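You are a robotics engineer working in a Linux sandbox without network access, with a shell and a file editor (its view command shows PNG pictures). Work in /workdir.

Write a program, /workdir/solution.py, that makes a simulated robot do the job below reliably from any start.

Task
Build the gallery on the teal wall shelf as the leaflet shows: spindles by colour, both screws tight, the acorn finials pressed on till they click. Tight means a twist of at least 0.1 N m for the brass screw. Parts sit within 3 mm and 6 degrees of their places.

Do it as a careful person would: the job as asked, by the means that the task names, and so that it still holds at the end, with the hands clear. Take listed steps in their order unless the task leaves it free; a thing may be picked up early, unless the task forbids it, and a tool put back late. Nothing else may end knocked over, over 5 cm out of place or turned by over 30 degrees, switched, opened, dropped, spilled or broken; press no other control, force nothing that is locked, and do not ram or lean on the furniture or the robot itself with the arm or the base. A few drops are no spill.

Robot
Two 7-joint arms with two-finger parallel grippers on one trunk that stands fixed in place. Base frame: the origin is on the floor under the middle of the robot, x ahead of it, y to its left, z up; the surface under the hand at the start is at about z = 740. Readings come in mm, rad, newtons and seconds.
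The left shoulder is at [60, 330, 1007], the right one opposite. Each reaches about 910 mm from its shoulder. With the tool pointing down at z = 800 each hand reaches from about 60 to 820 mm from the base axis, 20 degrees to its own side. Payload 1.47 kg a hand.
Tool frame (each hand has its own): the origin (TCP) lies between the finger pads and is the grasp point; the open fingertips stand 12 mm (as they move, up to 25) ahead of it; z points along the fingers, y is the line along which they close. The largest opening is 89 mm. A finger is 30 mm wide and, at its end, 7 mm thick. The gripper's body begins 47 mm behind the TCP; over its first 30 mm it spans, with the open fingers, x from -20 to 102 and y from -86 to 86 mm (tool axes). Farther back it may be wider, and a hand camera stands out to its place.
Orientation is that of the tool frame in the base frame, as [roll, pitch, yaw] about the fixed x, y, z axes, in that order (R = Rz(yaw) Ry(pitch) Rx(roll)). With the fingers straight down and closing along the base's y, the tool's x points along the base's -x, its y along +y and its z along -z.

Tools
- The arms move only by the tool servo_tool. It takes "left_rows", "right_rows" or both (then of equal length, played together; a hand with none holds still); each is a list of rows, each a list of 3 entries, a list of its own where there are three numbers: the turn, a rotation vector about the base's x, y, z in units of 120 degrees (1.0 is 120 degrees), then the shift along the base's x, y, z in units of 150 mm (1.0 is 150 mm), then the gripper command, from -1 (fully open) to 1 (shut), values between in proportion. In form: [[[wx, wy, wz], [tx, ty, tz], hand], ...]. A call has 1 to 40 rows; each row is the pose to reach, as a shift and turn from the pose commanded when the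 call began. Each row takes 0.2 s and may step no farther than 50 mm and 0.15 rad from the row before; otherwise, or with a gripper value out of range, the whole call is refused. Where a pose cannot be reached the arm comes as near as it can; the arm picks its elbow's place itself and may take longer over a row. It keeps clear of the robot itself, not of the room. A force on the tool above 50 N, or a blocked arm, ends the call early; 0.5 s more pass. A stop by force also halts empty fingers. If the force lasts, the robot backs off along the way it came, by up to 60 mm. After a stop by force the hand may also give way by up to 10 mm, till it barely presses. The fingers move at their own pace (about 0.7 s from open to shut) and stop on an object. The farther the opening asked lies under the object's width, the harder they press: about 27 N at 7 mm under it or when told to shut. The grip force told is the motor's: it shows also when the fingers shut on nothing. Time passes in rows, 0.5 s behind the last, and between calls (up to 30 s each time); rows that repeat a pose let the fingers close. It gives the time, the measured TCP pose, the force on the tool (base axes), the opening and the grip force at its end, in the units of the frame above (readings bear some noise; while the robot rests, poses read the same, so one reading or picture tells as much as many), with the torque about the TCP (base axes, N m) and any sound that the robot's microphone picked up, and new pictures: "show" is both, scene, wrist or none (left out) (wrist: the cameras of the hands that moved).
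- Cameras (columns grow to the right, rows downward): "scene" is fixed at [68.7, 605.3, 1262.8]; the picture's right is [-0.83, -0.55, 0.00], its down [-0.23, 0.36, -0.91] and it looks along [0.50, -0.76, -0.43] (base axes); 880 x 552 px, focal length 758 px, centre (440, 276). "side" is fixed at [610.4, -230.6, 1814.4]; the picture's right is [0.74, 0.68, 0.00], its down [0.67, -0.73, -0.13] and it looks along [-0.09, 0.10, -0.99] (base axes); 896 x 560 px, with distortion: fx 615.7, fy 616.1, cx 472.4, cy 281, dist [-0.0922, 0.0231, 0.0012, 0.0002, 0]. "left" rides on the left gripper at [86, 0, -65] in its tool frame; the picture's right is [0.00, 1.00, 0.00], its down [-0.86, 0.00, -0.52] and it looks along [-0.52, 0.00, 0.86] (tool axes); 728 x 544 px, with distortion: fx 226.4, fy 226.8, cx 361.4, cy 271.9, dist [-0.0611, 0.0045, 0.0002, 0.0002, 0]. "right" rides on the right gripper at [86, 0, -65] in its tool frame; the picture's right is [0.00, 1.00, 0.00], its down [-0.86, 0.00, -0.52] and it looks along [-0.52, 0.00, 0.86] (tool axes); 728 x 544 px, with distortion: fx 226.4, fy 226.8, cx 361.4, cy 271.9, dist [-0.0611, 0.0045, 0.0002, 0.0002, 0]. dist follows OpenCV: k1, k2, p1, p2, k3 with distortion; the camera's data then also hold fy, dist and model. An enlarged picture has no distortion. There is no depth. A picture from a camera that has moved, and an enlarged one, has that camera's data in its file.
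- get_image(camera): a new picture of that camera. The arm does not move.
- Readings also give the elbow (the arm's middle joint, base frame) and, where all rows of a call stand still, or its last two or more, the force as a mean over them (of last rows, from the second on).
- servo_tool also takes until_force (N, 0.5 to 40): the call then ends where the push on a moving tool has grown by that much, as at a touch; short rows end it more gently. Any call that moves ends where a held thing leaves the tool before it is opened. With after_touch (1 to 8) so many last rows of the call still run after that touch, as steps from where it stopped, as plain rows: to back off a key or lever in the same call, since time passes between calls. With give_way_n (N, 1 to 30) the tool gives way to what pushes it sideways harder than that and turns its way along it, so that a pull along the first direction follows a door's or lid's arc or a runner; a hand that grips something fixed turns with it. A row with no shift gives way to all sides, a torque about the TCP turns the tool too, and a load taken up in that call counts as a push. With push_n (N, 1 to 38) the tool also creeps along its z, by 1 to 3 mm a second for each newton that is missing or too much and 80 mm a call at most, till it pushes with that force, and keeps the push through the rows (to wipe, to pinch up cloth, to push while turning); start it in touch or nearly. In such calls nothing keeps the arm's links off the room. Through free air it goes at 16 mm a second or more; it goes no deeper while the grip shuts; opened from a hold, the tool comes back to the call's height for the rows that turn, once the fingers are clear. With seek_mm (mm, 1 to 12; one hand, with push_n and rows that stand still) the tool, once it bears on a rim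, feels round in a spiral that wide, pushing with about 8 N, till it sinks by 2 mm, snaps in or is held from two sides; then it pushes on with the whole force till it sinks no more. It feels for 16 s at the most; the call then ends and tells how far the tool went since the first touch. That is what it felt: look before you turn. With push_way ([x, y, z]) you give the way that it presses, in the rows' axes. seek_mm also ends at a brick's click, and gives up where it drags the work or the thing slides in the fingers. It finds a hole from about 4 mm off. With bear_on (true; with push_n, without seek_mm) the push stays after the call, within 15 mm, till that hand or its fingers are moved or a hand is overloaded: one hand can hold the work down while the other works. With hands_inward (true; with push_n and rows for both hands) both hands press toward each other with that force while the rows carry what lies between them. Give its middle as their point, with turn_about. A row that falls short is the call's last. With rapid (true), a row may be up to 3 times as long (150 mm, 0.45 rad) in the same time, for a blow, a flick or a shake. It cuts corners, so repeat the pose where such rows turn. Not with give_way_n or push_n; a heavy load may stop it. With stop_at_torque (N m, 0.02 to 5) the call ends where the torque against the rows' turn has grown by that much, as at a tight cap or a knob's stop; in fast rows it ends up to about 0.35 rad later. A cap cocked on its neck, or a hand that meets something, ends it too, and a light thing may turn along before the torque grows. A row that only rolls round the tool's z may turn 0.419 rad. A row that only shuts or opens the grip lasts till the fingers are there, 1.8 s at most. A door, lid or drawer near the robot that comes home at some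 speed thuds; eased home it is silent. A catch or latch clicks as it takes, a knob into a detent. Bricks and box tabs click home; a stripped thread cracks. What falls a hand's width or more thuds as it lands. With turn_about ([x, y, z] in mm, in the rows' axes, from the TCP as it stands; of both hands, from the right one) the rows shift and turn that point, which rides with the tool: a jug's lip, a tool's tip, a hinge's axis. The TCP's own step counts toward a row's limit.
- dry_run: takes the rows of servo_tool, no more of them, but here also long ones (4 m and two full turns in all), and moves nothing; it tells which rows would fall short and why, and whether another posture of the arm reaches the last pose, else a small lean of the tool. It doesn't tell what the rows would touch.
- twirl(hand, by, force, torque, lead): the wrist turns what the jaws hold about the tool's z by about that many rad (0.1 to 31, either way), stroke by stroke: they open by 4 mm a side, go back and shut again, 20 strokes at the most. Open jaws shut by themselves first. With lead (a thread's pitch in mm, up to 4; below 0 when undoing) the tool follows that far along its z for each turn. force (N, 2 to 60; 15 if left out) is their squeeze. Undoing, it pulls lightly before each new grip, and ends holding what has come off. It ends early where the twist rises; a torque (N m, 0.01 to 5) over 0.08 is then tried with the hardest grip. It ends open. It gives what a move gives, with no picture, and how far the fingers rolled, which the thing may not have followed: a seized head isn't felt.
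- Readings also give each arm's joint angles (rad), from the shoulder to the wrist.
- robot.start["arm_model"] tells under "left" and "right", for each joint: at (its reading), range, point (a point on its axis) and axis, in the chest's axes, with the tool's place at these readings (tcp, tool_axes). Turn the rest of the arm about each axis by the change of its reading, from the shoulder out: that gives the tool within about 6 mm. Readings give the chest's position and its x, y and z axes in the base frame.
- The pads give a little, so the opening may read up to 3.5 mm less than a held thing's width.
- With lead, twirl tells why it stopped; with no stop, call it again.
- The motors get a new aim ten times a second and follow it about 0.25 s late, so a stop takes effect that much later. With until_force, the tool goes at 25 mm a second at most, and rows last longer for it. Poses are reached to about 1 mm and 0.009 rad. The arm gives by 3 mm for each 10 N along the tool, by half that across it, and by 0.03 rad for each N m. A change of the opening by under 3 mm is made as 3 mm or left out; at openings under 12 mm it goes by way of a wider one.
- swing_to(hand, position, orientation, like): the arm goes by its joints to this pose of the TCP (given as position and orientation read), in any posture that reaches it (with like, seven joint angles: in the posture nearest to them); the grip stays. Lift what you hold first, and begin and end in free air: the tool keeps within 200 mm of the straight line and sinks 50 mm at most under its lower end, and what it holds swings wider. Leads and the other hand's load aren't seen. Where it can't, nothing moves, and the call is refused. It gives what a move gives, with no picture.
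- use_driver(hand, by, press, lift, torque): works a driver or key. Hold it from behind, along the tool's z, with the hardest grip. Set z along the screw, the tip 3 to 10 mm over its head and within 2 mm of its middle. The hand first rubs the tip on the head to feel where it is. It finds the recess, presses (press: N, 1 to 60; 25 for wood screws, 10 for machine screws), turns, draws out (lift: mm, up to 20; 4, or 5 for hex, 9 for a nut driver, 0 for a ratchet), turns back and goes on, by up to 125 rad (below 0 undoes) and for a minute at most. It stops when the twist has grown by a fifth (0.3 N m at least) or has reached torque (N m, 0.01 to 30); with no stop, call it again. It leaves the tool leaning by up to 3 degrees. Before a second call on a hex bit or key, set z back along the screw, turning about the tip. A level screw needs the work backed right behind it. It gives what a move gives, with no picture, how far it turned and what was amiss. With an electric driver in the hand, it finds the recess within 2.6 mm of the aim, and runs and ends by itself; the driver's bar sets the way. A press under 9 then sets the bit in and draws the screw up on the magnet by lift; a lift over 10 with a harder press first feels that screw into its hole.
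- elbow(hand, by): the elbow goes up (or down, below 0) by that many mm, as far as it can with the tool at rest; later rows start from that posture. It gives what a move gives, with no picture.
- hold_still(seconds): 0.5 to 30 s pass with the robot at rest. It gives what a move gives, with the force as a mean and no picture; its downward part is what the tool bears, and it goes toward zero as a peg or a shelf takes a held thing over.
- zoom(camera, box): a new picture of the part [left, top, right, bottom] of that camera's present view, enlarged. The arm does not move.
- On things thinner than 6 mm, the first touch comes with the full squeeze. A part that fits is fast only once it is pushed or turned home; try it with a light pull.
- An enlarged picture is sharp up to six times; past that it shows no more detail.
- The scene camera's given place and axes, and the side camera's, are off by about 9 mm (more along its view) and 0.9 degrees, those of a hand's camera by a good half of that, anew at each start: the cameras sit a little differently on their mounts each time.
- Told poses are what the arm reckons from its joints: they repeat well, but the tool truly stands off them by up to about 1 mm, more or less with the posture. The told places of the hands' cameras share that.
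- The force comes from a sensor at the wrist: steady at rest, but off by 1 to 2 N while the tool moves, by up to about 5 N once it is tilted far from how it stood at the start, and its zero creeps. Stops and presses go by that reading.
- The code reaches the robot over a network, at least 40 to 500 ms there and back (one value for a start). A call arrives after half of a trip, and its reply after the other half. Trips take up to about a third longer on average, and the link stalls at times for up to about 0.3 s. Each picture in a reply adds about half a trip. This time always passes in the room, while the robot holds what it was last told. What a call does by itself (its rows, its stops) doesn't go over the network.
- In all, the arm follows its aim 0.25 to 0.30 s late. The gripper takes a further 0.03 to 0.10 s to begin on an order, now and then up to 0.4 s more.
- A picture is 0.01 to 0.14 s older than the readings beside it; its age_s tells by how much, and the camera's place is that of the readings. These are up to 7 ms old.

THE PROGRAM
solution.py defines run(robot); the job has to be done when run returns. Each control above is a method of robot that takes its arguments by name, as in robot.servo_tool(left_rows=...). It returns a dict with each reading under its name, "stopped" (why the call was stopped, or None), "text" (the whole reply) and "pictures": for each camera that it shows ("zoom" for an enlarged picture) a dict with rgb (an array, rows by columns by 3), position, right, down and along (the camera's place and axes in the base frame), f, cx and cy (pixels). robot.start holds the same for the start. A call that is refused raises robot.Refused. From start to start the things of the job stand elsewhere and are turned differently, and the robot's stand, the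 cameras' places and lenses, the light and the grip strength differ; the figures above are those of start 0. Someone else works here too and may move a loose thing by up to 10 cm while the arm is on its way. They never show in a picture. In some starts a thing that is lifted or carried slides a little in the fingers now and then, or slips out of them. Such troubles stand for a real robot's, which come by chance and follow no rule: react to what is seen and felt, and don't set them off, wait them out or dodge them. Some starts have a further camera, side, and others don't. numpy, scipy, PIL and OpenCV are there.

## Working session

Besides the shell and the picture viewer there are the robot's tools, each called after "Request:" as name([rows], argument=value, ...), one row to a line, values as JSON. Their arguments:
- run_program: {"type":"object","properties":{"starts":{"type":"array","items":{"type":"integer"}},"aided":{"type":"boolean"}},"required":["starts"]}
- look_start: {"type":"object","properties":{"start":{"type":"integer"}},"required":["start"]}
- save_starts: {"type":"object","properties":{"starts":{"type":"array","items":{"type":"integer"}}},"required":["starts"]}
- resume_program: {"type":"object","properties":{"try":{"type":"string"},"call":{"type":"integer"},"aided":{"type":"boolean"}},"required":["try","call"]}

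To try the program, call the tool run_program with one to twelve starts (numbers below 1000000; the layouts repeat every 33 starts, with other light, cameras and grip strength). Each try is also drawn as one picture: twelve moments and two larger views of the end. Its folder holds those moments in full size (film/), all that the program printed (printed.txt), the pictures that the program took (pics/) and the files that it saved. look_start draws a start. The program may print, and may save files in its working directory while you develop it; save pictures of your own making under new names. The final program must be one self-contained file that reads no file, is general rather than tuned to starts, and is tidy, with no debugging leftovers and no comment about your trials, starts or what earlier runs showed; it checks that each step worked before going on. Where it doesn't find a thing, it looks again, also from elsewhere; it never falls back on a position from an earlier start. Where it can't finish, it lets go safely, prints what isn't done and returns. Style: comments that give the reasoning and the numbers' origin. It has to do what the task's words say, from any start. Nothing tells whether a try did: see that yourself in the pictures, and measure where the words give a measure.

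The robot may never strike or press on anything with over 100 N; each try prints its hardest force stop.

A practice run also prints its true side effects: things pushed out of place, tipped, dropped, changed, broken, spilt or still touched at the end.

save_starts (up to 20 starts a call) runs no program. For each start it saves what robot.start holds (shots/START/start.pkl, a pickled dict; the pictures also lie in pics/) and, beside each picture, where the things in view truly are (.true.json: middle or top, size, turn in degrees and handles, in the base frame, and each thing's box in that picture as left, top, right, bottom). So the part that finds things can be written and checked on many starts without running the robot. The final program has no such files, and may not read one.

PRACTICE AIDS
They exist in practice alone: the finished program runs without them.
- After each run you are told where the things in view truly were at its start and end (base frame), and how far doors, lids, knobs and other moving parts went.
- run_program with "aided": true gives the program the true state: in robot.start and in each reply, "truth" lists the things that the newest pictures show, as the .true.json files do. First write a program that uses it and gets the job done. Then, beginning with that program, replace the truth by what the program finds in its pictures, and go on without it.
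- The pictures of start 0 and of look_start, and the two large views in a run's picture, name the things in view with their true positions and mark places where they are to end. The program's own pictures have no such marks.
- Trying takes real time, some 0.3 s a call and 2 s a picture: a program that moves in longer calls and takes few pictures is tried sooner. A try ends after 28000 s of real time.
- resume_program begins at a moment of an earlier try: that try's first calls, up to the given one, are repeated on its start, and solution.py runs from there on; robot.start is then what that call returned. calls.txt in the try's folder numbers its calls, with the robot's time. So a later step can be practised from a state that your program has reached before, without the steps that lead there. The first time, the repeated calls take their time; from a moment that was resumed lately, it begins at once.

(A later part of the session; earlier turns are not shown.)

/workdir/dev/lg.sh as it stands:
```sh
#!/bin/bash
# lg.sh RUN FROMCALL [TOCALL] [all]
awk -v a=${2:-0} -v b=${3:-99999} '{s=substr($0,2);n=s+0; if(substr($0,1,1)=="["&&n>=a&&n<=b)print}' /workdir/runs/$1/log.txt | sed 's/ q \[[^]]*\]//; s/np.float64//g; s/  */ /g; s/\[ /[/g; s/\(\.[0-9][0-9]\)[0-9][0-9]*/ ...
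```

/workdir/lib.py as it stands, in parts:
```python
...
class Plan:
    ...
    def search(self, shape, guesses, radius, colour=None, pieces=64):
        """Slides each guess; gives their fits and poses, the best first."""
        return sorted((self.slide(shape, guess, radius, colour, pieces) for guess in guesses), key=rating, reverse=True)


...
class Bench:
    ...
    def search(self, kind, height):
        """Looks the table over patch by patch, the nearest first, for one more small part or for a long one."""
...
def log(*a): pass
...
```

Request:
run_program(starts=[90,93,83,85,61,64,113,67,68,74,76,84])

```text
start 90: the program ran to its end; ended at 1555 s after 822 calls; force stops 0; side effects: none; picture: runs/030_start90/film.png
truly, at the start (base frame, mm): china ferrule middle [532.0, 11.0, 756.0], turned -154.0 degrees; blue spindle middle [615.0, 267.0, 796.0], turned -90.0 degrees; china ferrule middle [696.0, -460.0, 747.0], turned 122.0 degrees; orange spindle middle [685.0, 297.0, 796.0], turned -90.0 degrees; china ferrule middle [618.0, -422.0, 756.0], turned -118.0 degrees; yellow spindle middle [615.0, 322.0, 796.0], turned -90.0 degrees; china ferrule middle [645.0, -61.0, 756.0], turned 136.0 degrees; orange spindle middle [615.0, 212.0, 796.0], turned -90.0 degrees; china ferrule middle [593.0, -358.0, 756.0], turned -31.0 degrees; blue spindle middle [685.0, 242.0, 796.0], turned -90.0 degrees; oak gallery rail middle [595.0, -28.0, 757.0], turned -90.0 degrees; square post middle [722.0, 174.0, 791.0], turned 134.0 degrees; square post middle [657.0, 186.0, 791.0], turned 28.0 degrees; brass screw middle [869.0, -219.0, 744.0], turned 60.0 degrees; acorn finial middle [721.0, -397.0, 759.0], turned -126.0 degrees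; brass screw middle [762.0, -261.0, 753.0], turned -2.0 degrees
truly, at the end (base frame, mm): china ferrule middle [709.0, -28.0, 773.0], turned -125.0 degrees; blue spindle middle [710.0, 61.0, 800.0], turned 45.0 degrees; china ferrule middle [710.0, 16.0, 773.0], turned 167.0 degrees; orange spindle middle [710.0, 16.0, 800.0], turned -130.0 degrees; china ferrule middle [709.0, -115.0, 773.0], turned 41.0 degrees; yellow spindle middle [710.0, -28.0, 800.0], turned -163.0 degrees; china ferrule middle [710.0, 61.0, 773.0], turned 151.0 degrees; orange spindle middle [709.0, -72.0, 800.0], turned -110.0 degrees; china ferrule middle [709.0, -71.0, 773.0], turned -151.0 degrees; blue spindle middle [709.0, -116.0, 800.0], turned -45.0 degrees; oak gallery rail middle [709.0, -28.0, 847.0], turned -90.0 degrees; square post middle [708.0, -162.0, 796.0], turned 86.0 degrees; square post middle [710.0, 108.0, 796.0], turned 86.0 degrees; brass screw middle [710.0, 108.0, 845.0], turned 156.0 degrees; acorn finial middle [710.0, 107.0, 870.0], turned 104.0 degrees; brass screw middle [708.0, -162.0, 845.0], turned -143.0 degrees
The gallery is built.

start 93: the program ran to its end; ended at 1936 s after 931 calls; force stops 0; side effects: none; picture: runs/030_start93/film.png
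truly, at the start (base frame, mm): china ferrule middle [648.0, -115.0, 756.0], turned -113.0 degrees; blue spindle middle [615.0, 267.0, 796.0], turned -90.0 degrees; china ferrule middle [583.0, -459.0, 747.0], turned -106.0 degrees; orange spindle middle [685.0, 297.0, 796.0], turned -90.0 degrees; china ferrule middle [501.0, -178.0, 747.0], turned -116.0 degrees; yellow spindle middle [615.0, 322.0, 796.0], turned -90.0 degrees; china ferrule middle [562.0, -208.0, 756.0], turned -159.0 degrees; orange spindle middle [615.0, 212.0, 796.0], turned -90.0 degrees; china ferrule middle [757.0, -242.0, 756.0], turned -107.0 degrees; blue spindle middle [685.0, 242.0, 796.0], turned -90.0 degrees; oak gallery rail middle [595.0, -28.0, 757.0], turned -90.0 degrees; square post middle [882.0, 93.0, 777.0], turned 82.0 degrees; square post middle [653.0, 386.0, 782.0], turned 150.0 degrees; brass screw middle [655.0, -246.0, 753.0], turned -64.0 degrees; acorn finial middle [624.0, -456.0, 750.0], turned 165.0 degrees; brass screw middle [715.0, -344.0, 753.0], turned 3.0 degrees
truly, at the end (base frame, mm): china ferrule middle [710.0, 61.0, 773.0], turned -35.0 degrees; blue spindle middle [710.0, 61.0, 800.0], turned -71.0 degrees; china ferrule middle [710.0, -71.0, 773.0], turned -3.0 degrees; orange spindle middle [710.0, -71.0, 800.0], turned -138.0 degrees; china ferrule middle [710.0, -27.0, 773.0], turned 96.0 degrees; yellow spindle middle [710.0, -27.0, 800.0], turned -144.0 degrees; china ferrule middle [709.0, -115.0, 773.0], turned -178.0 degrees; orange spindle middle [710.0, 17.0, 800.0], turned -164.0 degrees; china ferrule middle [710.0, 17.0, 773.0], turned -79.0 degrees; blue spindle middle [709.0, -115.0, 800.0], turned -9.0 degrees; oak gallery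 rail middle [709.0, -27.0, 847.0], turned -90.0 degrees; square post middle [709.0, -162.0, 796.0], turned 87.0 degrees; square post middle [710.0, 108.0, 796.0], turned 87.0 degrees; brass screw middle [709.0, -162.0, 845.0], turned 91.0 degrees; acorn finial middle [709.0, -162.0, 870.0], turned 128.0 degrees; brass screw middle [710.0, 108.0, 845.0], turned 80.0 degrees
Setback: the ferrule is not under the fingers
Setback: the ferrule is not where it was
The gallery is built.

start 83: the program ran to its end; ended at 5366 s after 2036 calls; force stops 0; side effects: none; picture: runs/030_start83/film.png
truly, at the start (base frame, mm): china ferrule middle [730.0, 8.0, 756.0], turned -166.0 degrees; blue spindle middle [515.0, 317.0, 796.0], turned -90.0 degrees; china ferrule middle [403.0, -153.0, 747.0], turned -99.0 degrees; orange spindle middle [585.0, 347.0, 796.0], turned -90.0 degrees; china ferrule middle [421.0, -359.0, 756.0], turned -155.0 degrees; yellow spindle middle [515.0, 372.0, 796.0], turned -90.0 degrees; china ferrule middle [731.0, -119.0, 756.0], turned -64.0 degrees; orange spindle middle [515.0, 262.0, 796.0], turned -90.0 degrees; china ferrule middle [654.0, -269.0, 756.0], turned 173.0 degrees; blue spindle middle [585.0, 292.0, 796.0], turned -90.0 degrees; oak gallery rail middle [482.0, 16.0, 757.0], turned -91.0 degrees; square post middle [433.0, 143.0, 791.0], turned 70.0 degrees; square post middle [553.0, 415.0, 791.0], turned 130.0 degrees; brass screw middle [668.0, -227.0, 753.0], turned 72.0 degrees; acorn finial middle [549.0, -411.0, 750.0], turned 146.0 degrees; brass screw middle [546.0, -294.0, 753.0], turned 3.0 degrees
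truly, at the end (base frame, mm): china ferrule middle [609.0, 111.0, 773.0], turned 105.0 degrees; blue spindle middle [608.0, -65.0, 800.0], turned -167.0 degrees; china ferrule middle [609.0, 67.0, 773.0], turned 7.0 degrees; orange spindle middle [609.0, 67.0, 800.0], turned 147.0 degrees; china ferrule middle [609.0, -21.0, 773.0], turned 73.0 degrees; yellow spindle middle [609.0, 23.0, 800.0], turned -130.0 degrees; china ferrule middle [608.0, -65.0, 773.0], turned 44.0 degrees; orange spindle middle [609.0, -21.0, 800.0], turned -53.0 degrees; china ferrule middle [609.0, 23.0, 773.0], turned -99.0 degrees; blue spindle middle [609.0, 110.0, 800.0], turned -106.0 degrees; oak gallery rail middle [609.0, 22.0, 847.0], turned 90.0 degrees; square post middle [608.0, -113.0, 796.0], turned 87.0 degrees; square post middle [609.0, 158.0, 796.0], turned -4.0 degrees; brass screw middle [608.0, -113.0, 845.0], turned 110.0 degrees; acorn finial middle [609.0, 157.0, 870.0], turned 103.0 degrees; brass screw middle [609.0, 158.0, 845.0], turned 152.0 degrees
Setback: a part has slipped out of the right hand
Setback: no screwdriver is found that can be gripped
Setback: no screwdriver is found that can be gripped
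Setback: no screwdriver is found that can be gripped
Setback: no screwdriver is found that can be gripped
Setback: no screwdriver is found that can be gripped
Setback: no screwdriver is found that can be gripped
Setback: no screwdriver is found that can be gripped
Setback: no screwdriver is found that can be gripped
Setback: no grip on the screwdriver has room
Setback: no screwdriver is found that can be gripped
Setback: no screwdriver is found that can be gripped
Setback: no screwdriver is found that can be gripped
Setback: no grip on the screwdriver has room
Setback: no screwdriver is found that can be gripped
Setback: no screwdriver is found that can be gripped
Setback: no screwdriver is found that can be gripped
Setback: no screwdriver is found that can be gripped
Setback: no screwdriver is found that can be gripped
Setback: no screwdriver is found that can be gripped
Not done: tighten the screws with the screwdriver; put the screwdriver back.

start 85: the program ran to its end; ended at 1341 s after 788 calls; force stops 0; side effects: none; picture: runs/030_start85/film.png
truly, at the start (base frame, mm): china ferrule middle [464.0, -276.0, 756.0], turned 14.0 degrees; blue spindle middle [465.0, 267.0, 796.0], turned -90.0 degrees; china ferrule middle [433.0, -176.0, 756.0], turned 29.0 degrees; orange spindle middle [535.0, 297.0, 796.0], turned -90.0 degrees; china ferrule middle [518.0, -266.0, 756.0], turned 86.0 degrees; yellow spindle middle [465.0, 322.0, 796.0], turned -90.0 degrees; china ferrule middle [486.0, -114.0, 756.0], turned 8.0 degrees; orange spindle middle [465.0, 212.0, 796.0], turned -90.0 degrees; china ferrule middle [573.0, -436.0, 752.0], turned -154.0 degrees; blue spindle middle [535.0, 242.0, 796.0], turned -90.0 degrees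; oak gallery rail middle [421.0, 61.0, 757.0], turned 91.0 degrees; square post middle [456.0, 399.0, 782.0], turned 161.0 degrees; square post middle [634.0, 384.0, 782.0], turned 151.0 degrees; brass screw middle [632.0, -218.0, 753.0], turned -19.0 degrees; acorn finial middle [478.0, -319.0, 759.0], turned -134.0 degrees; brass screw middle [570.0, -298.0, 762.0], turned -90.0 degrees
truly, at the end (base frame, mm): china ferrule middle [560.0, 16.0, 773.0], turned 29.0 degrees; blue spindle middle [559.0, -116.0, 800.0], turned 11.0 degrees; china ferrule middle [559.0, -72.0, 773.0], turned 179.0 degrees; orange spindle middle [559.0, 16.0, 800.0], turned -78.0 degrees; china ferrule middle [559.0, -115.0, 773.0], turned -43.0 degrees; yellow spindle middle [559.0, -28.0, 800.0], turned -41.0 degrees; china ferrule middle [559.0, -28.0, 773.0], turned 83.0 degrees; orange spindle middle [559.0, -72.0, 800.0], turned -122.0 degrees; china ferrule middle [559.0, 60.0, 773.0], turned 17.0 degrees; blue spindle middle [559.0, 60.0, 800.0], turned -117.0 degrees; oak gallery rail middle [559.0, -28.0, 847.0], turned 90.0 degrees; square post middle [559.0, -163.0, 796.0], turned -3.0 degrees; square post middle [559.0, 107.0, 796.0], turned 87.0 degrees; brass screw middle [559.0, 107.0, 845.0], turned 152.0 degrees; acorn finial middle [559.0, 107.0, 870.0], turned 89.0 degrees; brass screw middle [559.0, -163.0, 845.0], turned 63.0 degrees
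The gallery is built.

start 61: the program ran to its end; ended at 1411 s after 804 calls; force stops 0; side effects: none; picture: runs/030_start61/film.png
truly, at the start (base frame, mm): china ferrule middle [500.0, 72.0, 756.0], turned -124.0 degrees; blue spindle middle [565.0, 317.0, 796.0], turned -90.0 degrees; china ferrule middle [615.0, -256.0, 756.0], turned 114.0 degrees; orange spindle middle [635.0, 347.0, 796.0], turned -90.0 degrees; china ferrule middle [704.0, -226.0, 756.0], turned -70.0 degrees; yellow spindle middle [565.0, 372.0, 796.0], turned -90.0 degrees; china ferrule middle [625.0, -200.0, 756.0], turned 66.0 degrees; orange spindle middle [565.0, 262.0, 796.0], turned -90.0 degrees; china ferrule middle [477.0, -103.0, 756.0], turned -4.0 degrees; blue spindle middle [635.0, 292.0, 796.0], turned -90.0 degrees; oak gallery rail middle [545.0, 22.0, 757.0], turned -90.0 degrees; square post middle [621.0, 223.0, 791.0], turned -17.0 degrees; square post middle [693.0, 220.0, 768.0], turned 3.0 degrees; brass screw middle [585.0, -140.0, 753.0], turned 55.0 degrees; acorn finial middle [633.0, -340.0, 759.0], turned 118.0 degrees; brass screw middle [592.0, -204.0, 753.0], turned -23.0 degrees
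truly, at the end (base frame, mm): china ferrule middle [660.0, 110.0, 773.0], turned 137.0 degrees; blue spindle middle [659.0, 110.0, 800.0], turned 140.0 degrees; china ferrule middle [658.0, -65.0, 773.0], turned 114.0 degrees; orange spindle middle [659.0, -22.0, 800.0], turned -126.0 degrees; china ferrule middle [660.0, 66.0, 773.0], turned 20.0 degrees; yellow spindle middle [659.0, 22.0, 800.0], turned -139.0 degrees; china ferrule middle [659.0, 22.0, 773.0], turned -24.0 degrees; orange spindle middle [659.0, 66.0, 800.0], turned -82.0 degrees; china ferrule middle [659.0, -22.0, 773.0], turned -110.0 degrees; blue spindle middle [659.0, -66.0, 800.0], turned -154.0 degrees; oak gallery rail middle [658.0, 22.0, 847.0], turned -90.0 degrees; square post middle [659.0, 158.0, 796.0], turned -94.0 degrees; square post middle [659.0, -112.0, 796.0], turned 87.0 degrees; brass screw middle [659.0, 158.0, 845.0], turned 122.0 degrees; acorn finial middle [659.0, 157.0, 870.0], turned 104.0 degrees; brass screw middle [659.0, -112.0, 845.0], turned 127.0 degrees
The gallery is built.

start 64: the program ran to its end; ended at 1679 s after 856 calls; force stops 0; side effects: none; picture: runs/030_start64/film.png
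truly, at the start (base frame, mm): china ferrule middle [547.0, -23.0, 756.0], turned 144.0 degrees; blue spindle middle [565.0, 217.0, 796.0], turned -90.0 degrees; china ferrule middle [569.0, -271.0, 756.0], turned -164.0 degrees; orange spindle middle [635.0, 247.0, 796.0], turned -90.0 degrees; china ferrule middle [490.0, -486.0, 752.0], turned 177.0 degrees; yellow spindle middle [565.0, 272.0, 796.0], turned -90.0 degrees; china ferrule middle [620.0, -381.0, 756.0], turned -23.0 degrees; orange spindle middle [565.0, 162.0, 796.0], turned -90.0 degrees; china ferrule middle [479.0, -313.0, 756.0], turned 96.0 degrees; blue spindle middle [635.0, 192.0, 796.0], turned -90.0 degrees; oak gallery rail middle [478.0, -80.0, 757.0], turned -98.0 degrees; square post middle [509.0, 163.0, 791.0], turned 99.0 degrees; square post middle [603.0, 286.0, 791.0], turned -75.0 degrees; brass screw middle [634.0, -284.0, 753.0], turned -58.0 degrees; acorn finial middle [598.0, -500.0, 750.0], turned 125.0 degrees; brass screw middle [670.0, -348.0, 762.0], turned -90.0 degrees
truly, at the end (base frame, mm): china ferrule middle [660.0, -35.0, 773.0], turned 96.0 degrees; blue spindle middle [660.0, 9.0, 800.0], turned 176.0 degrees; china ferrule middle [659.0, -167.0, 773.0], turned -74.0 degrees; orange spindle middle [659.0, -123.0, 800.0], turned -119.0 degrees; china ferrule middle [660.0, 8.0, 773.0], turned -20.0 degrees; yellow spindle middle [659.0, -79.0, 800.0], turned -153.0 degrees; china ferrule middle [659.0, -79.0, 773.0], turned -173.0 degrees; orange spindle middle [660.0, -35.0, 800.0], turned -7.0 degrees; china ferrule middle [659.0, -123.0, 773.0], turned 70.0 degrees; blue spindle middle [659.0, -167.0, 800.0], turned 151.0 degrees; oak gallery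 rail middle [659.0, -79.0, 847.0], turned -91.0 degrees; square post middle [658.0, -214.0, 796.0], turned -4.0 degrees; square post middle [660.0, 56.0, 796.0], turned -94.0 degrees; brass screw middle [660.0, 56.0, 845.0], turned 159.0 degrees; acorn finial middle [660.0, 56.0, 870.0], turned 111.0 degrees; brass screw middle [658.0, -214.0, 845.0], turned -116.0 degrees
The gallery is built.

start 113: the program ran to its end; ended at 1349 s after 804 calls; force stops 0; side effects: none; picture: runs/030_start113/film.png
truly, at the start (base frame, mm): china ferrule middle [434.0, -418.0, 756.0], turned 138.0 degrees; blue spindle middle [515.0, 217.0, 796.0], turned -90.0 degrees; china ferrule middle [514.0, -389.0, 756.0], turned -10.0 degrees; orange spindle middle [585.0, 247.0, 796.0], turned -90.0 degrees; china ferrule middle [430.0, -150.0, 756.0], turned -123.0 degrees; yellow spindle middle [515.0, 272.0, 796.0], turned -90.0 degrees; china ferrule middle [462.0, -516.0, 747.0], turned 132.0 degrees; orange spindle middle [515.0, 162.0, 796.0], turned -90.0 degrees; china ferrule middle [421.0, -281.0, 756.0], turned 65.0 degrees; blue spindle middle [585.0, 192.0, 796.0], turned -90.0 degrees; oak gallery rail middle [491.0, -37.0, 757.0], turned 95.0 degrees; square post middle [619.0, 310.0, 791.0], turned 140.0 degrees; square post middle [765.0, -125.0, 782.0], turned 156.0 degrees; brass screw middle [546.0, -313.0, 753.0], turned -118.0 degrees; acorn finial middle [543.0, -449.0, 759.0], turned -173.0 degrees; brass screw middle [651.0, -385.0, 753.0], turned 18.0 degrees
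truly, at the end (base frame, mm): china ferrule middle [609.0, -166.0, 773.0], turned -22.0 degrees; blue spindle middle [609.0, 10.0, 800.0], turned 110.0 degrees; china ferrule middle [609.0, -122.0, 773.0], turned -56.0 degrees; orange spindle middle [609.0, -122.0, 800.0], turned -174.0 degrees; china ferrule middle [609.0, -34.0, 773.0], turned -35.0 degrees; yellow spindle middle [609.0, -78.0, 800.0], turned -77.0 degrees; china ferrule middle [609.0, -79.0, 773.0], turned 99.0 degrees; orange spindle middle [609.0, -34.0, 800.0], turned -122.0 degrees; china ferrule middle [609.0, 9.0, 773.0], turned -81.0 degrees; blue spindle middle [609.0, -166.0, 800.0], turned -39.0 degrees; oak gallery rail middle [609.0, -78.0, 847.0], turned 90.0 degrees; square post middle [609.0, 57.0, 796.0], turned -94.0 degrees; square post middle [609.0, -213.0, 796.0], turned -93.0 degrees; brass screw middle [609.0, -213.0, 845.0], turned -129.0 degrees; acorn finial middle [609.0, -213.0, 870.0], turned -162.0 degrees; brass screw middle [609.0, 57.0, 845.0], turned 123.0 degrees
Setback: the rail is not under the fingers
Setback: the rail is not where it was
The gallery is built.

start 67: the program ran to its end; ended at 1841 s after 846 calls; force stops 0; side effects: none; picture: runs/030_start67/film.png
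truly, at the start (base frame, mm): china ferrule middle [575.0, -248.0, 756.0], turned 139.0 degrees; blue spindle middle [615.0, 317.0, 796.0], turned -90.0 degrees; china ferrule middle [847.0, -62.0, 756.0], turned -176.0 degrees; orange spindle middle [685.0, 347.0, 796.0], turned -90.0 degrees; china ferrule middle [596.0, -304.0, 756.0], turned -143.0 degrees; yellow spindle middle [615.0, 372.0, 796.0], turned -90.0 degrees; china ferrule middle [539.0, -44.0, 756.0], turned 21.0 degrees; orange spindle middle [615.0, 262.0, 796.0], turned -90.0 degrees; china ferrule middle [711.0, -374.0, 756.0], turned 144.0 degrees; blue spindle middle [685.0, 292.0, 796.0], turned -90.0 degrees; oak gallery rail middle [595.0, 22.0, 757.0], turned -90.0 degrees; square post middle [633.0, 92.0, 791.0], turned -108.0 degrees; square post middle [728.0, 354.0, 791.0], turned 164.0 degrees; brass screw middle [647.0, -207.0, 753.0], turned 43.0 degrees; acorn finial middle [659.0, -360.0, 759.0], turned -113.0 degrees; brass screw middle [666.0, -250.0, 753.0], turned -61.0 degrees
truly, at the end (base frame, mm): china ferrule middle [709.0, -68.0, 773.0], turned 136.0 degrees; blue spindle middle [710.0, 109.0, 800.0], turned 119.0 degrees; china ferrule middle [710.0, 108.0, 773.0], turned 8.0 degrees; orange spindle middle [710.0, -23.0, 800.0], turned -126.0 degrees; china ferrule middle [710.0, -23.0, 773.0], turned -159.0 degrees; yellow spindle middle [710.0, 21.0, 800.0], turned -166.0 degrees; china ferrule middle [710.0, 65.0, 773.0], turned -8.0 degrees; orange spindle middle [710.0, 65.0, 800.0], turned -124.0 degrees; china ferrule middle [710.0, 21.0, 773.0], turned -160.0 degrees; blue spindle middle [710.0, -67.0, 800.0], turned -168.0 degrees; oak gallery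 rail middle [710.0, 21.0, 847.0], turned -90.0 degrees; square post middle [710.0, 156.0, 796.0], turned 177.0 degrees; square post middle [710.0, -114.0, 796.0], turned 87.0 degrees; brass screw middle [710.0, -114.0, 845.0], turned -150.0 degrees; acorn finial middle [709.0, -114.0, 870.0], turned 152.0 degrees; brass screw middle [710.0, 156.0, 845.0], turned 165.0 degrees
Setback: the ferrule is not under the fingers
The gallery is built.

start 68: the program ran to its end; ended at 1680 s after 817 calls; force stops 0; side effects: none; picture: runs/030_start68/film.png
truly, at the start (base frame, mm): china ferrule middle [628.0, -266.0, 756.0], turned -175.0 degrees; blue spindle middle [565.0, 317.0, 796.0], turned -90.0 degrees; china ferrule middle [454.0, -25.0, 750.0], turned 82.0 degrees; orange spindle middle [635.0, 347.0, 796.0], turned -90.0 degrees; china ferrule middle [644.0, -354.0, 756.0], turned -155.0 degrees; yellow spindle middle [565.0, 372.0, 796.0], turned -90.0 degrees; china ferrule middle [628.0, -201.0, 756.0], turned -155.0 degrees; orange spindle middle [565.0, 262.0, 796.0], turned -90.0 degrees; china ferrule middle [547.0, -409.0, 747.0], turned 6.0 degrees; blue spindle middle [635.0, 292.0, 796.0], turned -90.0 degrees; oak gallery rail middle [473.0, 168.0, 757.0], turned -91.0 degrees; square post middle [603.0, 110.0, 791.0], turned 5.0 degrees; square post middle [655.0, 254.0, 791.0], turned -174.0 degrees; brass screw middle [592.0, -110.0, 753.0], turned 69.0 degrees; acorn finial middle [586.0, -303.0, 759.0], turned -156.0 degrees; brass screw middle [630.0, -158.0, 753.0], turned 37.0 degrees
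truly, at the end (base frame, mm): china ferrule middle [658.0, -66.0, 773.0], turned -94.0 degrees; blue spindle middle [659.0, 110.0, 800.0], turned -180.0 degrees; china ferrule middle [660.0, 109.0, 773.0], turned -14.0 degrees; orange spindle middle [659.0, -22.0, 800.0], turned -97.0 degrees; china ferrule middle [659.0, 21.0, 773.0], turned -111.0 degrees; yellow spindle middle [659.0, 21.0, 800.0], turned -77.0 degrees; china ferrule middle [660.0, 66.0, 773.0], turned 66.0 degrees; orange spindle middle [659.0, 66.0, 800.0], turned 168.0 degrees; china ferrule middle [659.0, -22.0, 773.0], turned -166.0 degrees; blue spindle middle [659.0, -66.0, 800.0], turned -157.0 degrees; oak gallery rail middle [659.0, 22.0, 847.0], turned -90.0 degrees; square post middle [659.0, 156.0, 796.0], turned -4.0 degrees; square post middle [658.0, -114.0, 796.0], turned -93.0 degrees; brass screw middle [658.0, -114.0, 845.0], turned 120.0 degrees; acorn finial middle [659.0, 157.0, 870.0], turned 91.0 degrees; brass screw middle [659.0, 156.0, 845.0], turned 147.0 degrees
The gallery is built.

start 74: the program ran to its end; ended at 1501 s after 846 calls; force stops 0; side effects: none; picture: runs/030_start74/film.png
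truly, at the start (base frame, mm): china ferrule middle [422.0, -111.0, 756.0], turned -103.0 degrees; blue spindle middle [515.0, 317.0, 796.0], turned -90.0 degrees; china ferrule middle [640.0, -324.0, 756.0], turned 173.0 degrees; orange spindle middle [585.0, 347.0, 796.0], turned -90.0 degrees; china ferrule middle [406.0, -227.0, 750.0], turned -87.0 degrees; yellow spindle middle [515.0, 372.0, 796.0], turned -90.0 degrees; china ferrule middle [538.0, -115.0, 756.0], turned -134.0 degrees; orange spindle middle [515.0, 262.0, 796.0], turned -90.0 degrees; china ferrule middle [507.0, -257.0, 756.0], turned -15.0 degrees; blue spindle middle [585.0, 292.0, 796.0], turned -90.0 degrees; oak gallery rail middle [502.0, 74.0, 757.0], turned -96.0 degrees; square post middle [486.0, 453.0, 782.0], turned 71.0 degrees; square post middle [683.0, 397.0, 791.0], turned 84.0 degrees; brass screw middle [567.0, -154.0, 753.0], turned 99.0 degrees; acorn finial middle [562.0, -368.0, 759.0], turned 4.0 degrees; brass screw middle [653.0, -267.0, 753.0], turned -76.0 degrees
truly, at the end (base frame, mm): china ferrule middle [609.0, 110.0, 773.0], turned -130.0 degrees; blue spindle middle [609.0, 110.0, 800.0], turned -172.0 degrees; china ferrule middle [608.0, -65.0, 773.0], turned -86.0 degrees; orange spindle middle [609.0, 66.0, 800.0], turned -63.0 degrees; china ferrule middle [609.0, 23.0, 773.0], turned -95.0 degrees; yellow spindle middle [609.0, 23.0, 800.0], turned -23.0 degrees; china ferrule middle [609.0, 66.0, 773.0], turned 91.0 degrees; orange spindle middle [608.0, -22.0, 800.0], turned 83.0 degrees; china ferrule middle [608.0, -22.0, 773.0], turned 160.0 degrees; blue spindle middle [608.0, -66.0, 800.0], turned -24.0 degrees; oak gallery rail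 middle [609.0, 22.0, 847.0], turned 90.0 degrees; square post middle [609.0, 157.0, 796.0], turned 86.0 degrees; square post middle [608.0, -113.0, 796.0], turned -93.0 degrees; brass screw middle [609.0, 157.0, 845.0], turned 20.0 degrees; acorn finial middle [608.0, -113.0, 870.0], turned 180.0 degrees; brass screw middle [608.0, -113.0, 845.0], turned 114.0 degrees
Setback: the ferrule is not under the fingers
Setback: the ferrule is not where it was
The gallery is built.

start 76: the program ran to its end; ended at 1680 s after 855 calls; force stops 0; side effects: none; picture: runs/030_start76/film.png
truly, at the start (base frame, mm): china ferrule middle [479.0, -416.0, 756.0], turned -128.0 degrees; blue spindle middle [565.0, 217.0, 796.0], turned -90.0 degrees; china ferrule middle [586.0, -74.0, 756.0], turned 48.0 degrees; orange spindle middle [635.0, 247.0, 796.0], turned -90.0 degrees; china ferrule middle [568.0, -512.0, 747.0], turned 141.0 degrees; yellow spindle middle [565.0, 272.0, 796.0], turned -90.0 degrees; china ferrule middle [643.0, -508.0, 747.0], turned 128.0 degrees; orange spindle middle [565.0, 162.0, 796.0], turned -90.0 degrees; china ferrule middle [498.0, -485.0, 752.0], turned 123.0 degrees; blue spindle middle [635.0, 192.0, 796.0], turned -90.0 degrees; oak gallery rail middle [545.0, -78.0, 757.0], turned -90.0 degrees; square post middle [675.0, 353.0, 782.0], turned -33.0 degrees; square post middle [633.0, 139.0, 791.0], turned -121.0 degrees; brass screw middle [592.0, -250.0, 753.0], turned 168.0 degrees; acorn finial middle [660.0, -384.0, 759.0], turned -131.0 degrees; brass screw middle [608.0, -293.0, 753.0], turned -31.0 degrees
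truly, at the end (base frame, mm): china ferrule middle [658.0, -120.0, 773.0], turned -57.0 degrees; blue spindle middle [658.0, 11.0, 800.0], turned 88.0 degrees; china ferrule middle [658.0, -33.0, 773.0], turned -10.0 degrees; orange spindle middle [658.0, -121.0, 800.0], turned -155.0 degrees; china ferrule middle [659.0, -77.0, 773.0], turned 12.0 degrees; yellow spindle middle [658.0, -77.0, 800.0], turned 79.0 degrees; china ferrule middle [658.0, -164.0, 773.0], turned -23.0 degrees; orange spindle middle [658.0, -32.0, 800.0], turned -52.0 degrees; china ferrule middle [659.0, 12.0, 773.0], turned -76.0 degrees; blue spindle middle [658.0, -164.0, 800.0], turned 155.0 degrees; oak gallery rail middle [658.0, -76.0, 847.0], turned -90.0 degrees; square post middle [658.0, -211.0, 796.0], turned -3.0 degrees; square post middle [659.0, 58.0, 796.0], turned 178.0 degrees; brass screw middle [659.0, 58.0, 845.0], turned 57.0 degrees; acorn finial middle [658.0, 59.0, 870.0], turned 3.0 degrees; brass screw middle [658.0, -211.0, 845.0], turned 179.0 degrees
The gallery is built.

start 84: the program ran to its end; ended at 2396 s after 1406 calls; force stops 0; side effects: gallery acorn1 on the floor; picture: runs/030_start84/film.png
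truly, at the start (base frame, mm): china ferrule middle [629.0, -344.0, 756.0], turned 151.0 degrees; blue spindle middle [615.0, 167.0, 796.0], turned -90.0 degrees; china ferrule middle [535.0, -205.0, 756.0], turned 89.0 degrees; orange spindle middle [685.0, 197.0, 796.0], turned -90.0 degrees; china ferrule middle [529.0, -152.0, 756.0], turned 101.0 degrees; yellow spindle middle [615.0, 222.0, 796.0], turned -90.0 degrees; china ferrule middle [655.0, -480.0, 756.0], turned 26.0 degrees; orange spindle middle [615.0, 112.0, 796.0], turned -90.0 degrees; china ferrule middle [638.0, -407.0, 756.0], turned -93.0 degrees; blue spindle middle [685.0, 142.0, 796.0], turned -90.0 degrees; oak gallery rail middle [618.0, -145.0, 757.0], turned 88.0 degrees; square post middle [580.0, 170.0, 791.0], turned -5.0 degrees; square post middle [790.0, 68.0, 791.0], turned -155.0 degrees; brass screw middle [755.0, -374.0, 753.0], turned -109.0 degrees; acorn finial middle [696.0, -565.0, 750.0], turned 111.0 degrees; brass screw middle [755.0, -417.0, 753.0], turned 8.0 degrees
truly, at the end (base frame, mm): china ferrule middle [709.0, -87.0, 773.0], turned -71.0 degrees; blue spindle middle [708.0, -219.0, 800.0], turned 151.0 degrees; china ferrule middle [708.0, -131.0, 773.0], turned -107.0 degrees; orange spindle middle [709.0, -87.0, 800.0], turned -104.0 degrees; china ferrule middle [708.0, -175.0, 773.0], turned 165.0 degrees; yellow spindle middle [708.0, -131.0, 800.0], turned -149.0 degrees; china ferrule middle [709.0, -43.0, 773.0], turned 130.0 degrees; orange spindle middle [708.0, -175.0, 800.0], turned -101.0 degrees; china ferrule middle [708.0, -219.0, 773.0], turned -39.0 degrees; blue spindle middle [707.0, -44.0, 801.0], turned -151.0 degrees; oak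 gallery rail middle [721.0, -128.0, 857.0], turned 92.0 degrees; square post middle [712.0, 5.0, 801.0], turned 0.0 degrees; square post middle [722.0, -265.0, 812.0], turned 179.0 degrees; brass screw middle [726.0, -262.0, 861.0], turned 147.0 degrees; acorn finial middle [560.0, 0.0, 759.0], turned 149.0 degrees; brass screw middle [717.0, 7.0, 849.0], turned 133.0 degrees
Setback: the left hand did not arrive: out of reach
Setback: a screw's head is not down on the rail
Setback: a screw's head is not down on the rail
Setback: a screw's head is not down on the rail
Setback: a screw's head is not down on the rail
Setback: a part has slipped out of the right hand
Setback: the right hand did not arrive: out of reach
Setback: a screw's head is not down on the rail
Setback: a screw's head is not down on the rail
Setback: a screw's head is not down on the rail
Setback: a screw's head is not down on the rail
Setback: a part has slipped out of the right hand
Setback: no screwdriver is found that can be gripped
Setback: the place of a finial is not seen
Setback: the shelf is not seen
Setback: the place of a finial is not seen
Setback: the place of a finial is not seen
Setback: a part has slipped out of the right hand
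Setback: a part has slipped out of the right hand
Setback: the place of a finial is not seen
Setback: the shelf is not seen
Setback: the place of a finial is not seen
Setback: the place of a finial is not seen
Not done: tighten the screws with the screwdriver; put on the finials; press the finials till they click.
```

```bash
cd /workdir; grep -n "tip at\|TWIST\|CROSS\|driver\|TROUBLE\|swung\|swing \|drawn\|head\|touch" runs/030_start84/log.txt | cut -c1-200 | head -70
```

```text
630:[533  865.3] touch [-0.19  0.42  0.12] yaw 7 tilt -0
697:[586  978.3] TROUBLE the left hand did not arrive: out of reach 
705:[592  984.7] touch [-0.04 -0.02  0.28] yaw -25 tilt 3
795:[667 1134.9] inspect screwdriver [ 822.56 -414.62  761.58] [-0.01 -1.    0.06] [  0.99 463.54   1.  ] moved [ 0.39 -0.04 -0.13]
805:[674 1147.4] swing 1.7 48 40 [-0.1   0.48 -0.22  1.69  1.5   1.39 -2.13]
811:[681 1157.4] driver 1.79 0.85 [-147.56    1.25   61.84] [-2.25  1.25]
812:[681 1157.4] head 0.810007896757773 [-0.58  0.86 -0.01]
813:[681 1157.4] CROSS -13.592054160810557 
814:[681 1157.4] swing 2.9 73 30 [-0.44  0.93  0.28  0.98  1.01  1.7  -1.92]
820:[688 1164.8] driver 1.68 0.62 [-147.56    1.25   61.84] [0. 0.]
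821:[688 1164.8] head 0.9364561871135869 [-0.6   1.26 -0.01]
822:[688 1164.8] CROSS -26.76801484394929 
826:[691 1170.1] tip at [ 0.22  0.22 -2.27]
829:[693 1173.8] swung None [ 1.07  1.32 -3.24]
832:[695 1176.9] swung None [ 0.92  1.19 -3.22]
835:[698 1183.8] drawn out -0.9000000000000001
837:[699 1185.1] TWIST 0.15999999999999998 
838:[699 1185.1] swing 1.9 78 40 [ 0.05  0.9   0.16  1.02  1.21  1.41 -1.87]
844:[706 1193.1] driver 1.60 0.82 [-146.29   -0.5    66.42] [-4.75 -1.75]
845:[706 1193.1] head 0.5948994752397041 [-0.62  4.65 -0.  ]
853:[712 1211.0] TROUBLE a screw's head is not down on the rail 
857:[715 1215.1] inspect screwdriver [ 823.9  -413.99  761.85] [-0.02 -1.    0.04] [  0.98 464.01   1.  ] moved [ 0.62  0.43 -0.09]
867:[722 1226.8] swing 1.8 348 40 [ 0.46  0.38  0.11  1.8  -2.18  0.55  2.34]
875:[731 1240.4] driver 1.68 0.62 [-147.      2.     64.72] [-4.75  2.  ]
876:[731 1240.4] head 0.8931651713525577 [-1.66  4.91  0.01]
877:[731 1240.4] CROSS -24.20954095885806 
878:[731 1240.4] swing 1.6 -21 40 [ 0.62  0.41  0.01  1.75 -1.87  0.68  2.18]
884:[738 1246.8] driver 1.90 0.88 [-147.      2.25   64.72] [0.   0.25]
885:[738 1246.8] head 0.7663708099140863 [-1.31  4.89  0.01]
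886:[738 1246.8] CROSS -21.80394147341949 
890:[741 1252.2] tip at [-0.19  1.29 -1.88]
893:[743 1256.5] swung None [ 0.7   0.83 -2.78]
896:[745 1259.7] swung None [ 1.58  1.   -2.92]
899:[748 1266.7] drawn out 0.09999999999999998
901:[749 1268.0] TWIST 0.05000000000000001 
902:[749 1268.0] swing 1.6 348 40 [ 0.63  0.38 -0.09  1.77 -2.11  0.47  2.34]
908:[756 1274.8] driver 1.90 0.88 [-147.07    2.     64.48] [ 0.25 -0.25]
909:[756 1274.8] head 0.890620716310767 [0.43 4.83 0.01]
910:[756 1274.8] CROSS -31.54657474689304 
911:[756 1274.8] swing 2.3 61 40 [ 0.01  0.63  0.27  1.47  1.35  1.01 -1.98]
918:[764 1287.6] driver 1.67 0.77 [-146.44    1.75   66.64] [-2.25 -0.25]
919:[764 1287.6] head 0.6785806989955826 [0.69 4.87 0.  ]
920:[764 1287.6] CROSS -9.956629039852986 
924:[767 1292.9] tip at [-0.14  2.22 -1.87]
927:[769 1297.2] swung None [ 0.3   1.56 -2.97]
930:[771 1300.4] swung None [ 0.61  1.43 -3.07]
933:[774 1307.4] drawn out 0.29999999999999993
935:[775 1308.6] TWIST 0.030000000000000013 
936:[775 1308.6] swing 2.0 78 40 [-0.02  0.92  0.33  1.    1.05  1.34 -1.82]
942:[782 1317.3] driver 1.86 0.77 [-146.15    1.75   67.59] [-1.  0.]
943:[782 1317.3] head 0.6680550236580546 [0.88 4.97 0.  ]
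944:[782 1317.3] CROSS -0.6580222797824297 
945:[782 1317.3] swing 2.4 2 40 [ 0.43  0.39  0.05  1.7  -2.66  0.24  2.69]
954:[792 1335.0] driver 1.81 0.87 [-146.15    1.25   67.59] [ 0.  -0.5]
955:[792 1335.0] head 0.8885292615951537 [ 1.8   4.86 -0.01]
956:[792 1335.0] CROSS -27.220527166162814 
961:[796 1341.2] tip at [ 0.51  1.71 -2.05]
964:[798 1345.5] swung None [-0.18  1.67 -2.17]
967:[800 1348.6] swung None [ 0.72  1.47 -2.21]
970:[803 1356.3] drawn out 0.10000000000000009
972:[804 1357.6] TWIST -0.057142857142857134 
973:[804 1357.6] swing 1.5 348 40 [ 0.62  0.39 -0.09  1.75 -2.06  0.45  2.28]
979:[811 1365.3] driver 1.89 0.87 [-146.15    1.25   67.59] [0. 0.]
980:[811 1365.3] head 0.8922147191300466 [1.64 4.85 0.  ]
981:[811 1365.3] CROSS -30.564833562608566 
982:[811 1365.3] swing 2.3 62 40 [-0.56  1.05  1.25  1.51  0.38  0.6  -1.57]
989:[819 1378.5] driver 1.82 0.84 [-146.15    1.5    67.59] [0.   0.25]
990:[819 1378.5] head 0.6424612409586197 [1.25 5.06 0.  ]
991:[819 1378.5] CROSS -6.924157564454529 
995:[822 1383.9] tip at [ 0.06  2.15 -2.32]
```

View /workdir/runs/030_start84/film.png

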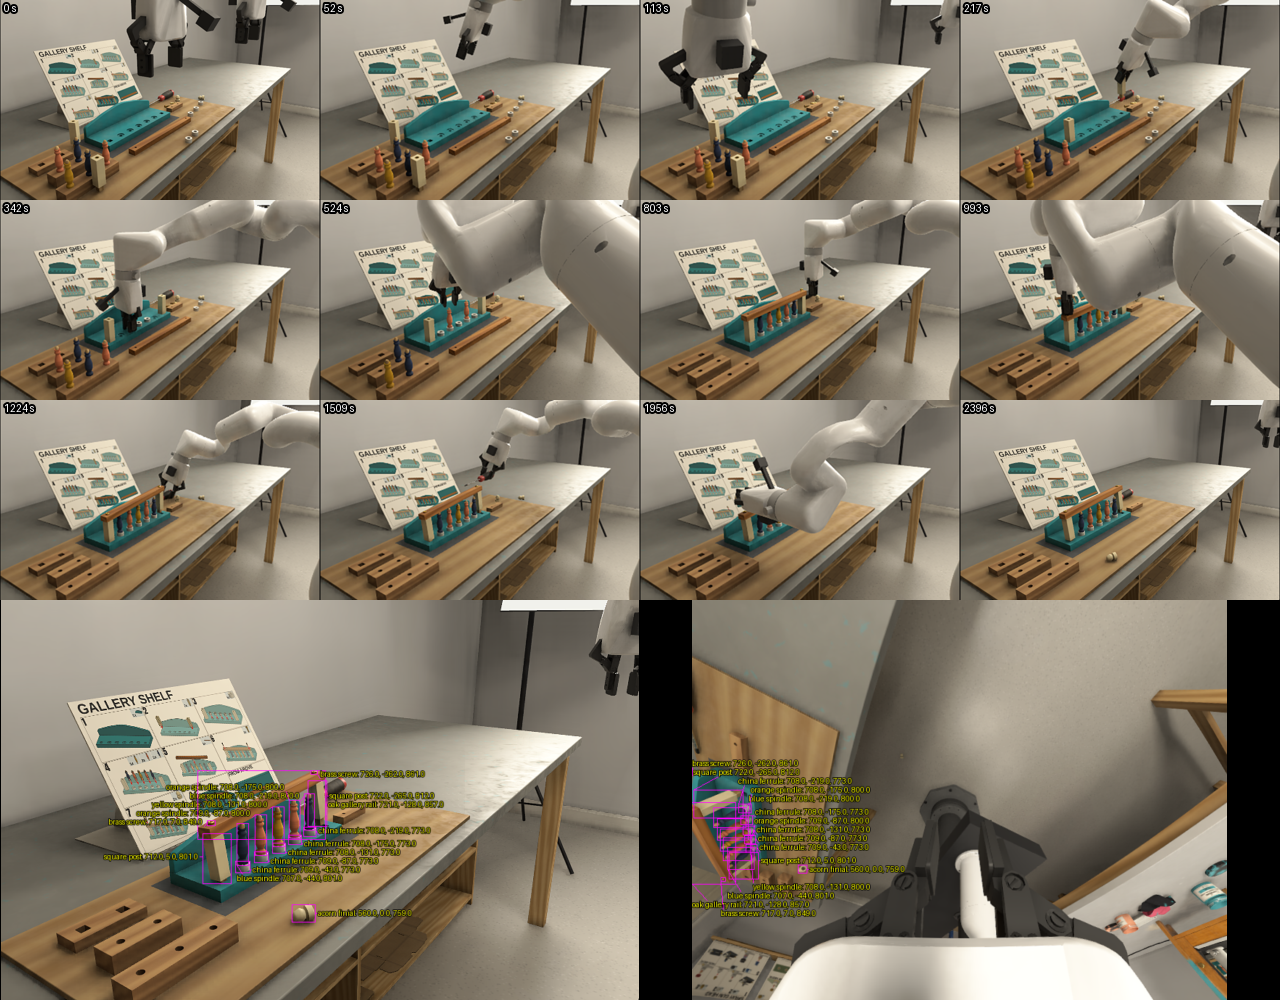

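```bash
cd /workdir; W=170 dev/lg.sh 030_start84 688 712 all | cut -c1-170; echo; grep -h "drawn out" runs/030_*/log.txt runs/029_*/log.txt runs/027_*/log.txt | awk '{printf "%.1f ", $NF}'
```

```text
688 view 132 right f 1261
688 driver 1.68 0.62 [-147.56 1.25 61.84] [0. 0.]
688 head 0.93 [-0.6 1.26 -0.01]
688 CROSS -26.76 
689 r sv 3 p [707.8 -282.8 1038.3] yaw 92 tilt 75 w 33.1 27.9 F [-0.9 1.1 -1. ] T [0.02 -0.06 -0.14] 
690 r sv 3 p [707.8 -282.5 1021.6] yaw 92 tilt 75 w 33.1 28.2 F [-1. 0.9 -1.2] T [0.03 -0.06 -0.15] 
691 r sv 8 {'until_force': 4} p [707.8 -282.9 1015.2] yaw 92 tilt 75 w 33.1 28.2 F [-1.3 0.5 0.3] T [0.02 -0.03 -0.14] STOP6 force 
691 tip at [0.22 0.22 -2.27]
692 r sv 1 p [707.7 -283. 1015.1] yaw 92 tilt 75 w 33.1 27.5 F [-1.8 0. 5.1] T [0.06 0.06 -0.13] 
693 r sv 11 {'stop_at_torque': 0.5} p [697.5 -280. 1014.1] yaw 62 tilt 75 w 32.8 27.4 F [-0.4 1.3 3.9] T [0.29 -0.25 -0.19] 
693 swung None [1.07 1.32 -3.24]
694 twist [0.25 -0.24 -0.17] [-0.4 1.2 3.6]
695 r sv 2 p [698.9 -281.1 1014.1] yaw 67 tilt 75 w 32.8 27.8 F [-1.1 1.1 3.6] T [0.21 -0.09 -0.3 ] 
695 swung None [0.92 1.19 -3.22]
696 twist [0.2 -0.11 -0.3 ] [-1.2 1.2 3.7]
697 r sv 13 p [698.8 -280.3 1020.1] yaw 67 tilt 75 w 32.8 27.6 F [-1.1 1.6 -2.9] T [0.18 -0.08 -0.2 ] 
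698 drawn out -0.90
699 r sv 3 p [698.4 -281.5 1051.1] yaw 67 tilt 75 w 32.8 27.8 F [-0.8 0.7 -1.4] T [0.03 -0.07 -0.14] 
699 TWIST 0.15 
699 swing 1.9 78 40 [0.05 0.9 0.16 1.02 1.21 1.41 -1.87]
700 r sv 8 p [710.7 -14.6 1058.5] yaw 96 tilt 74 w 32.8 28.2 F [-1. 0.8 -1.2] T [0.02 -0.06 -0.14] 
701 r sv 1 p [726. -12.6 1058.8] yaw 96 tilt 74 w 32.8 28.3 F [-0.8 0.7 -0.9] T [0.01 -0.06 -0.11] 
703 view 133 right f 1263
704 r sv 1 p [696.1 -23.1 1057.1] yaw 96 tilt 74 w 32.8 27.8 F [-0.8 1. -2.2] T [0.11 -0.04 -0.07] 
706 view 134 right f 1265
706 driver 1.60 0.82 [-146.29 -0.5 66.42] [-4.75 -1.75]
706 head 0.59 [-0.62 4.65 -0. ]
707 r sv 2 p [696.3 -23.5 1088.5] yaw 96 tilt 74 w 32.8 28.2 F [-1.1 0.7 -1.3] T [0.03 -0.06 -0.14] 
708 r sv 23 p [816.8 -470. 873.5] yaw -89 tilt -14 w 32.8 27.6 F [-1. 1. -1.3] T [-0.14 -0.17 -0.07] 
709 r sv 2 p [816.4 -469.3 824. ] yaw -89 tilt -14 w 32.8 27.8 F [-0.8 0.6 -1.5] T [-0.07 -0.16 -0.04] 
710 r sv 22 {'until_force': 3} p [816.5 -470.1 783.5] yaw -89 tilt -14 w 32.8 28.0 F [-0.7 0.2 0. ] T [-0.06 -0.11 -0.03] STOP22 force 
710 peck 0 [-0.06 0.1 0.21] [-0.7 0.2 0. ]
711 r sv 1 p [816.5 -470.1 783.5] yaw -89 tilt -14 w 40.9 0.1 F [-0.7 0.3 -0.2] T [-0.02 -0.12 -0.03] 
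712 r sv 4 p [816.1 -470.1 830.6] yaw -89 tilt -14 w 40.9 0.0 F [-1.7 0.5 -0.9] T [-0.02 -0.26 -0.08] 
712 TROUBLE a screw's head is not down on the rail 
712 CHECKPOINT 712 15 cpu 168

0.2 -0.7 0.5 0.3 -0.1 -0.5 0.5 0.4 -1.2 0.2 -0.6 0.1 -0.6 0.5 0.1 -0.9 0.1 0.3 0.1 -0.4 -0.1 -0.8 -0.4 0.3 0.4 -0.6 0.1 0.1 -0.8 -0.2 -0.1 -0.1 0.3 -0.1 -0.5 -0.5 -0.8 -0.9 -0.7 -0.3 0.2 0.4 0.1 -0.5 -0.6 0.6 -1.4 -1.4 -1.6 -1.3 0.9 -0.2 -0.4 -0.4 1.0 0.0 -0.8 -0.2 -0.5 -0.5 -0.1 -0.5 -0.2 -0.5 -0.2 -0.2 -0.4 0.3 -0.3 0.3 -0.1 -0.5 -0.2 -0.2 -0.5 -0.4 -0.6 -0.8 -0.9 -0.4 -0.1 -0.9 -0.6 -0.3 -1.7 -1.4 -1.4 -0.3 -0.5 0.0 -0.3 -0.2 -0.6 -1.8 -1.6 -1.9 -0.9 -0.8 -0.4 -1.4 -1.7 -1.6 -0.7 -0.9 -1.7 -1.6 -1.9 -0.8 -0.5 -0.8 0.3 
```

```bash
cd /workdir/dev; cat > t_do.py <<'E'
import re,glob,sys
for run in sorted(glob.glob('/workdir/runs/030_start*')+glob.glob('/workdir/runs/029_start*')):
    L=open(run+'/log.txt').read().split('\n')
    out=[]
    F=lambda s: float(re.search(r' F \[([^\]]*)\]',s).group(1).split()[2])
    for i,l in enumerate(L):
        if 'tip at' in l: un=F(L[i-2]); out.append('|')
        if 'drawn out' in l: out.append('%.1f'%float(l.split()[-1]))
        if '] TWIST' in l: out.append('up %.1f tw %.2f'%(F(L[i-1])-un,float(l.split('TWIST')[1].split()[0])))
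    print(run[-11:],' '.join(out)[:330])
E
python3 t_do.py
```

```text
029_start32 | 0.1 up -0.3 tw 0.27 | -0.8 up -1.2 tw 0.32
029_start54 | -0.2 up -0.4 tw 0.30 | -0.1 up -0.1 tw 0.28
029_start57 
029_start59 | -0.1 up -0.4 tw 0.19 | 0.3 up 0.4 tw 0.19
029_start60 
029_start66 | -0.1 up -0.2 tw 0.29 | -0.5 up -0.5 tw -0.00 | -0.5 up -0.2 tw 0.02 | -0.8 up -0.6 tw -0.06 | -0.9 up -0.2 tw -0.00 | -0.7 up -0.7 tw 0.10 | -0.3 up -0.6 tw 0.30
029_start75 | 0.2 up 0.3 tw 0.29 | 0.4 up 0.1 tw 0.19
029_start77 | 0.1 up 0.1 tw 0.23 | -0.5 up -0.5 tw 0.24
029_start78 | -0.6 up -0.6 tw 0.25 | 0.6 up 0.5 tw 0.23
029_start80 | -1.4 -1.4 -1.6 -1.3 up -1.6 tw 0.31 | 0.9 up 0.6 tw 0.05 | -0.2 up 0.0 tw 0.05 | -0.4 up -0.3 tw -0.02 | -0.4 up -0.4 tw -0.02 | 1.0 up 0.8 tw 0.06 | 0.0 up -0.3 tw 0.16
029_start81 | -0.8 up -0.6 tw -0.04 | -0.2 up 0.0 tw 0.30 | -0.5 up -0.6 tw 0.33
029_start82 | -0.5 up -0.2 tw 0.26 | -0.1 up -0.2 tw 0.08 | -0.5 up -0.6 tw -0.07 | -0.2 up 0.2 tw 0.03 | -0.5 up -0.2 tw 0.00 | -0.2 up -0.4 tw 0.20
30_start113 | 0.2 up -0.1 tw 0.23 | -0.7 up -0.3 tw 0.24
030_start61 | 0.5 up 0.6 tw 0.21 | 0.3 up 0.4 tw 0.27
030_start64 | -0.1 up -0.2 tw 0.21 | -0.5 up -0.7 tw 0.30
030_start67 | 0.5 up 0.4 tw 0.22 | 0.4 up 0.6 tw 0.19
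030_start68 | -1.2 up -1.0 tw 0.31 | 0.2 up 0.3 tw 0.27
030_start74 | -0.6 up -0.6 tw 0.28 | 0.1 up -0.1 tw 0.03 | -0.6 up -0.4 tw 0.28
030_start76 | 0.5 up 0.2 tw 0.29 | 0.1 up -0.4 tw 0.26
030_start83 
030_start84 | -0.9 up -0.2 tw 0.16 | 0.1 up 0.3 tw 0.05 | 0.3 up -0.2 tw 0.03 | 0.1 up 0.1 tw -0.06 | -0.4 up -0.2 tw -0.01 | -0.1 up -0.4 tw -0.01
030_start85 | -0.8 up -0.6 tw 0.27 | -0.4 up -0.9 tw 0.25
030_start90 | 0.3 up 0.2 tw 0.15 | 0.4 up 0.3 tw 0.27
030_start93 | -0.6 up -0.6 tw 0.24 | 0.1 up 0.2 tw 0.29
```

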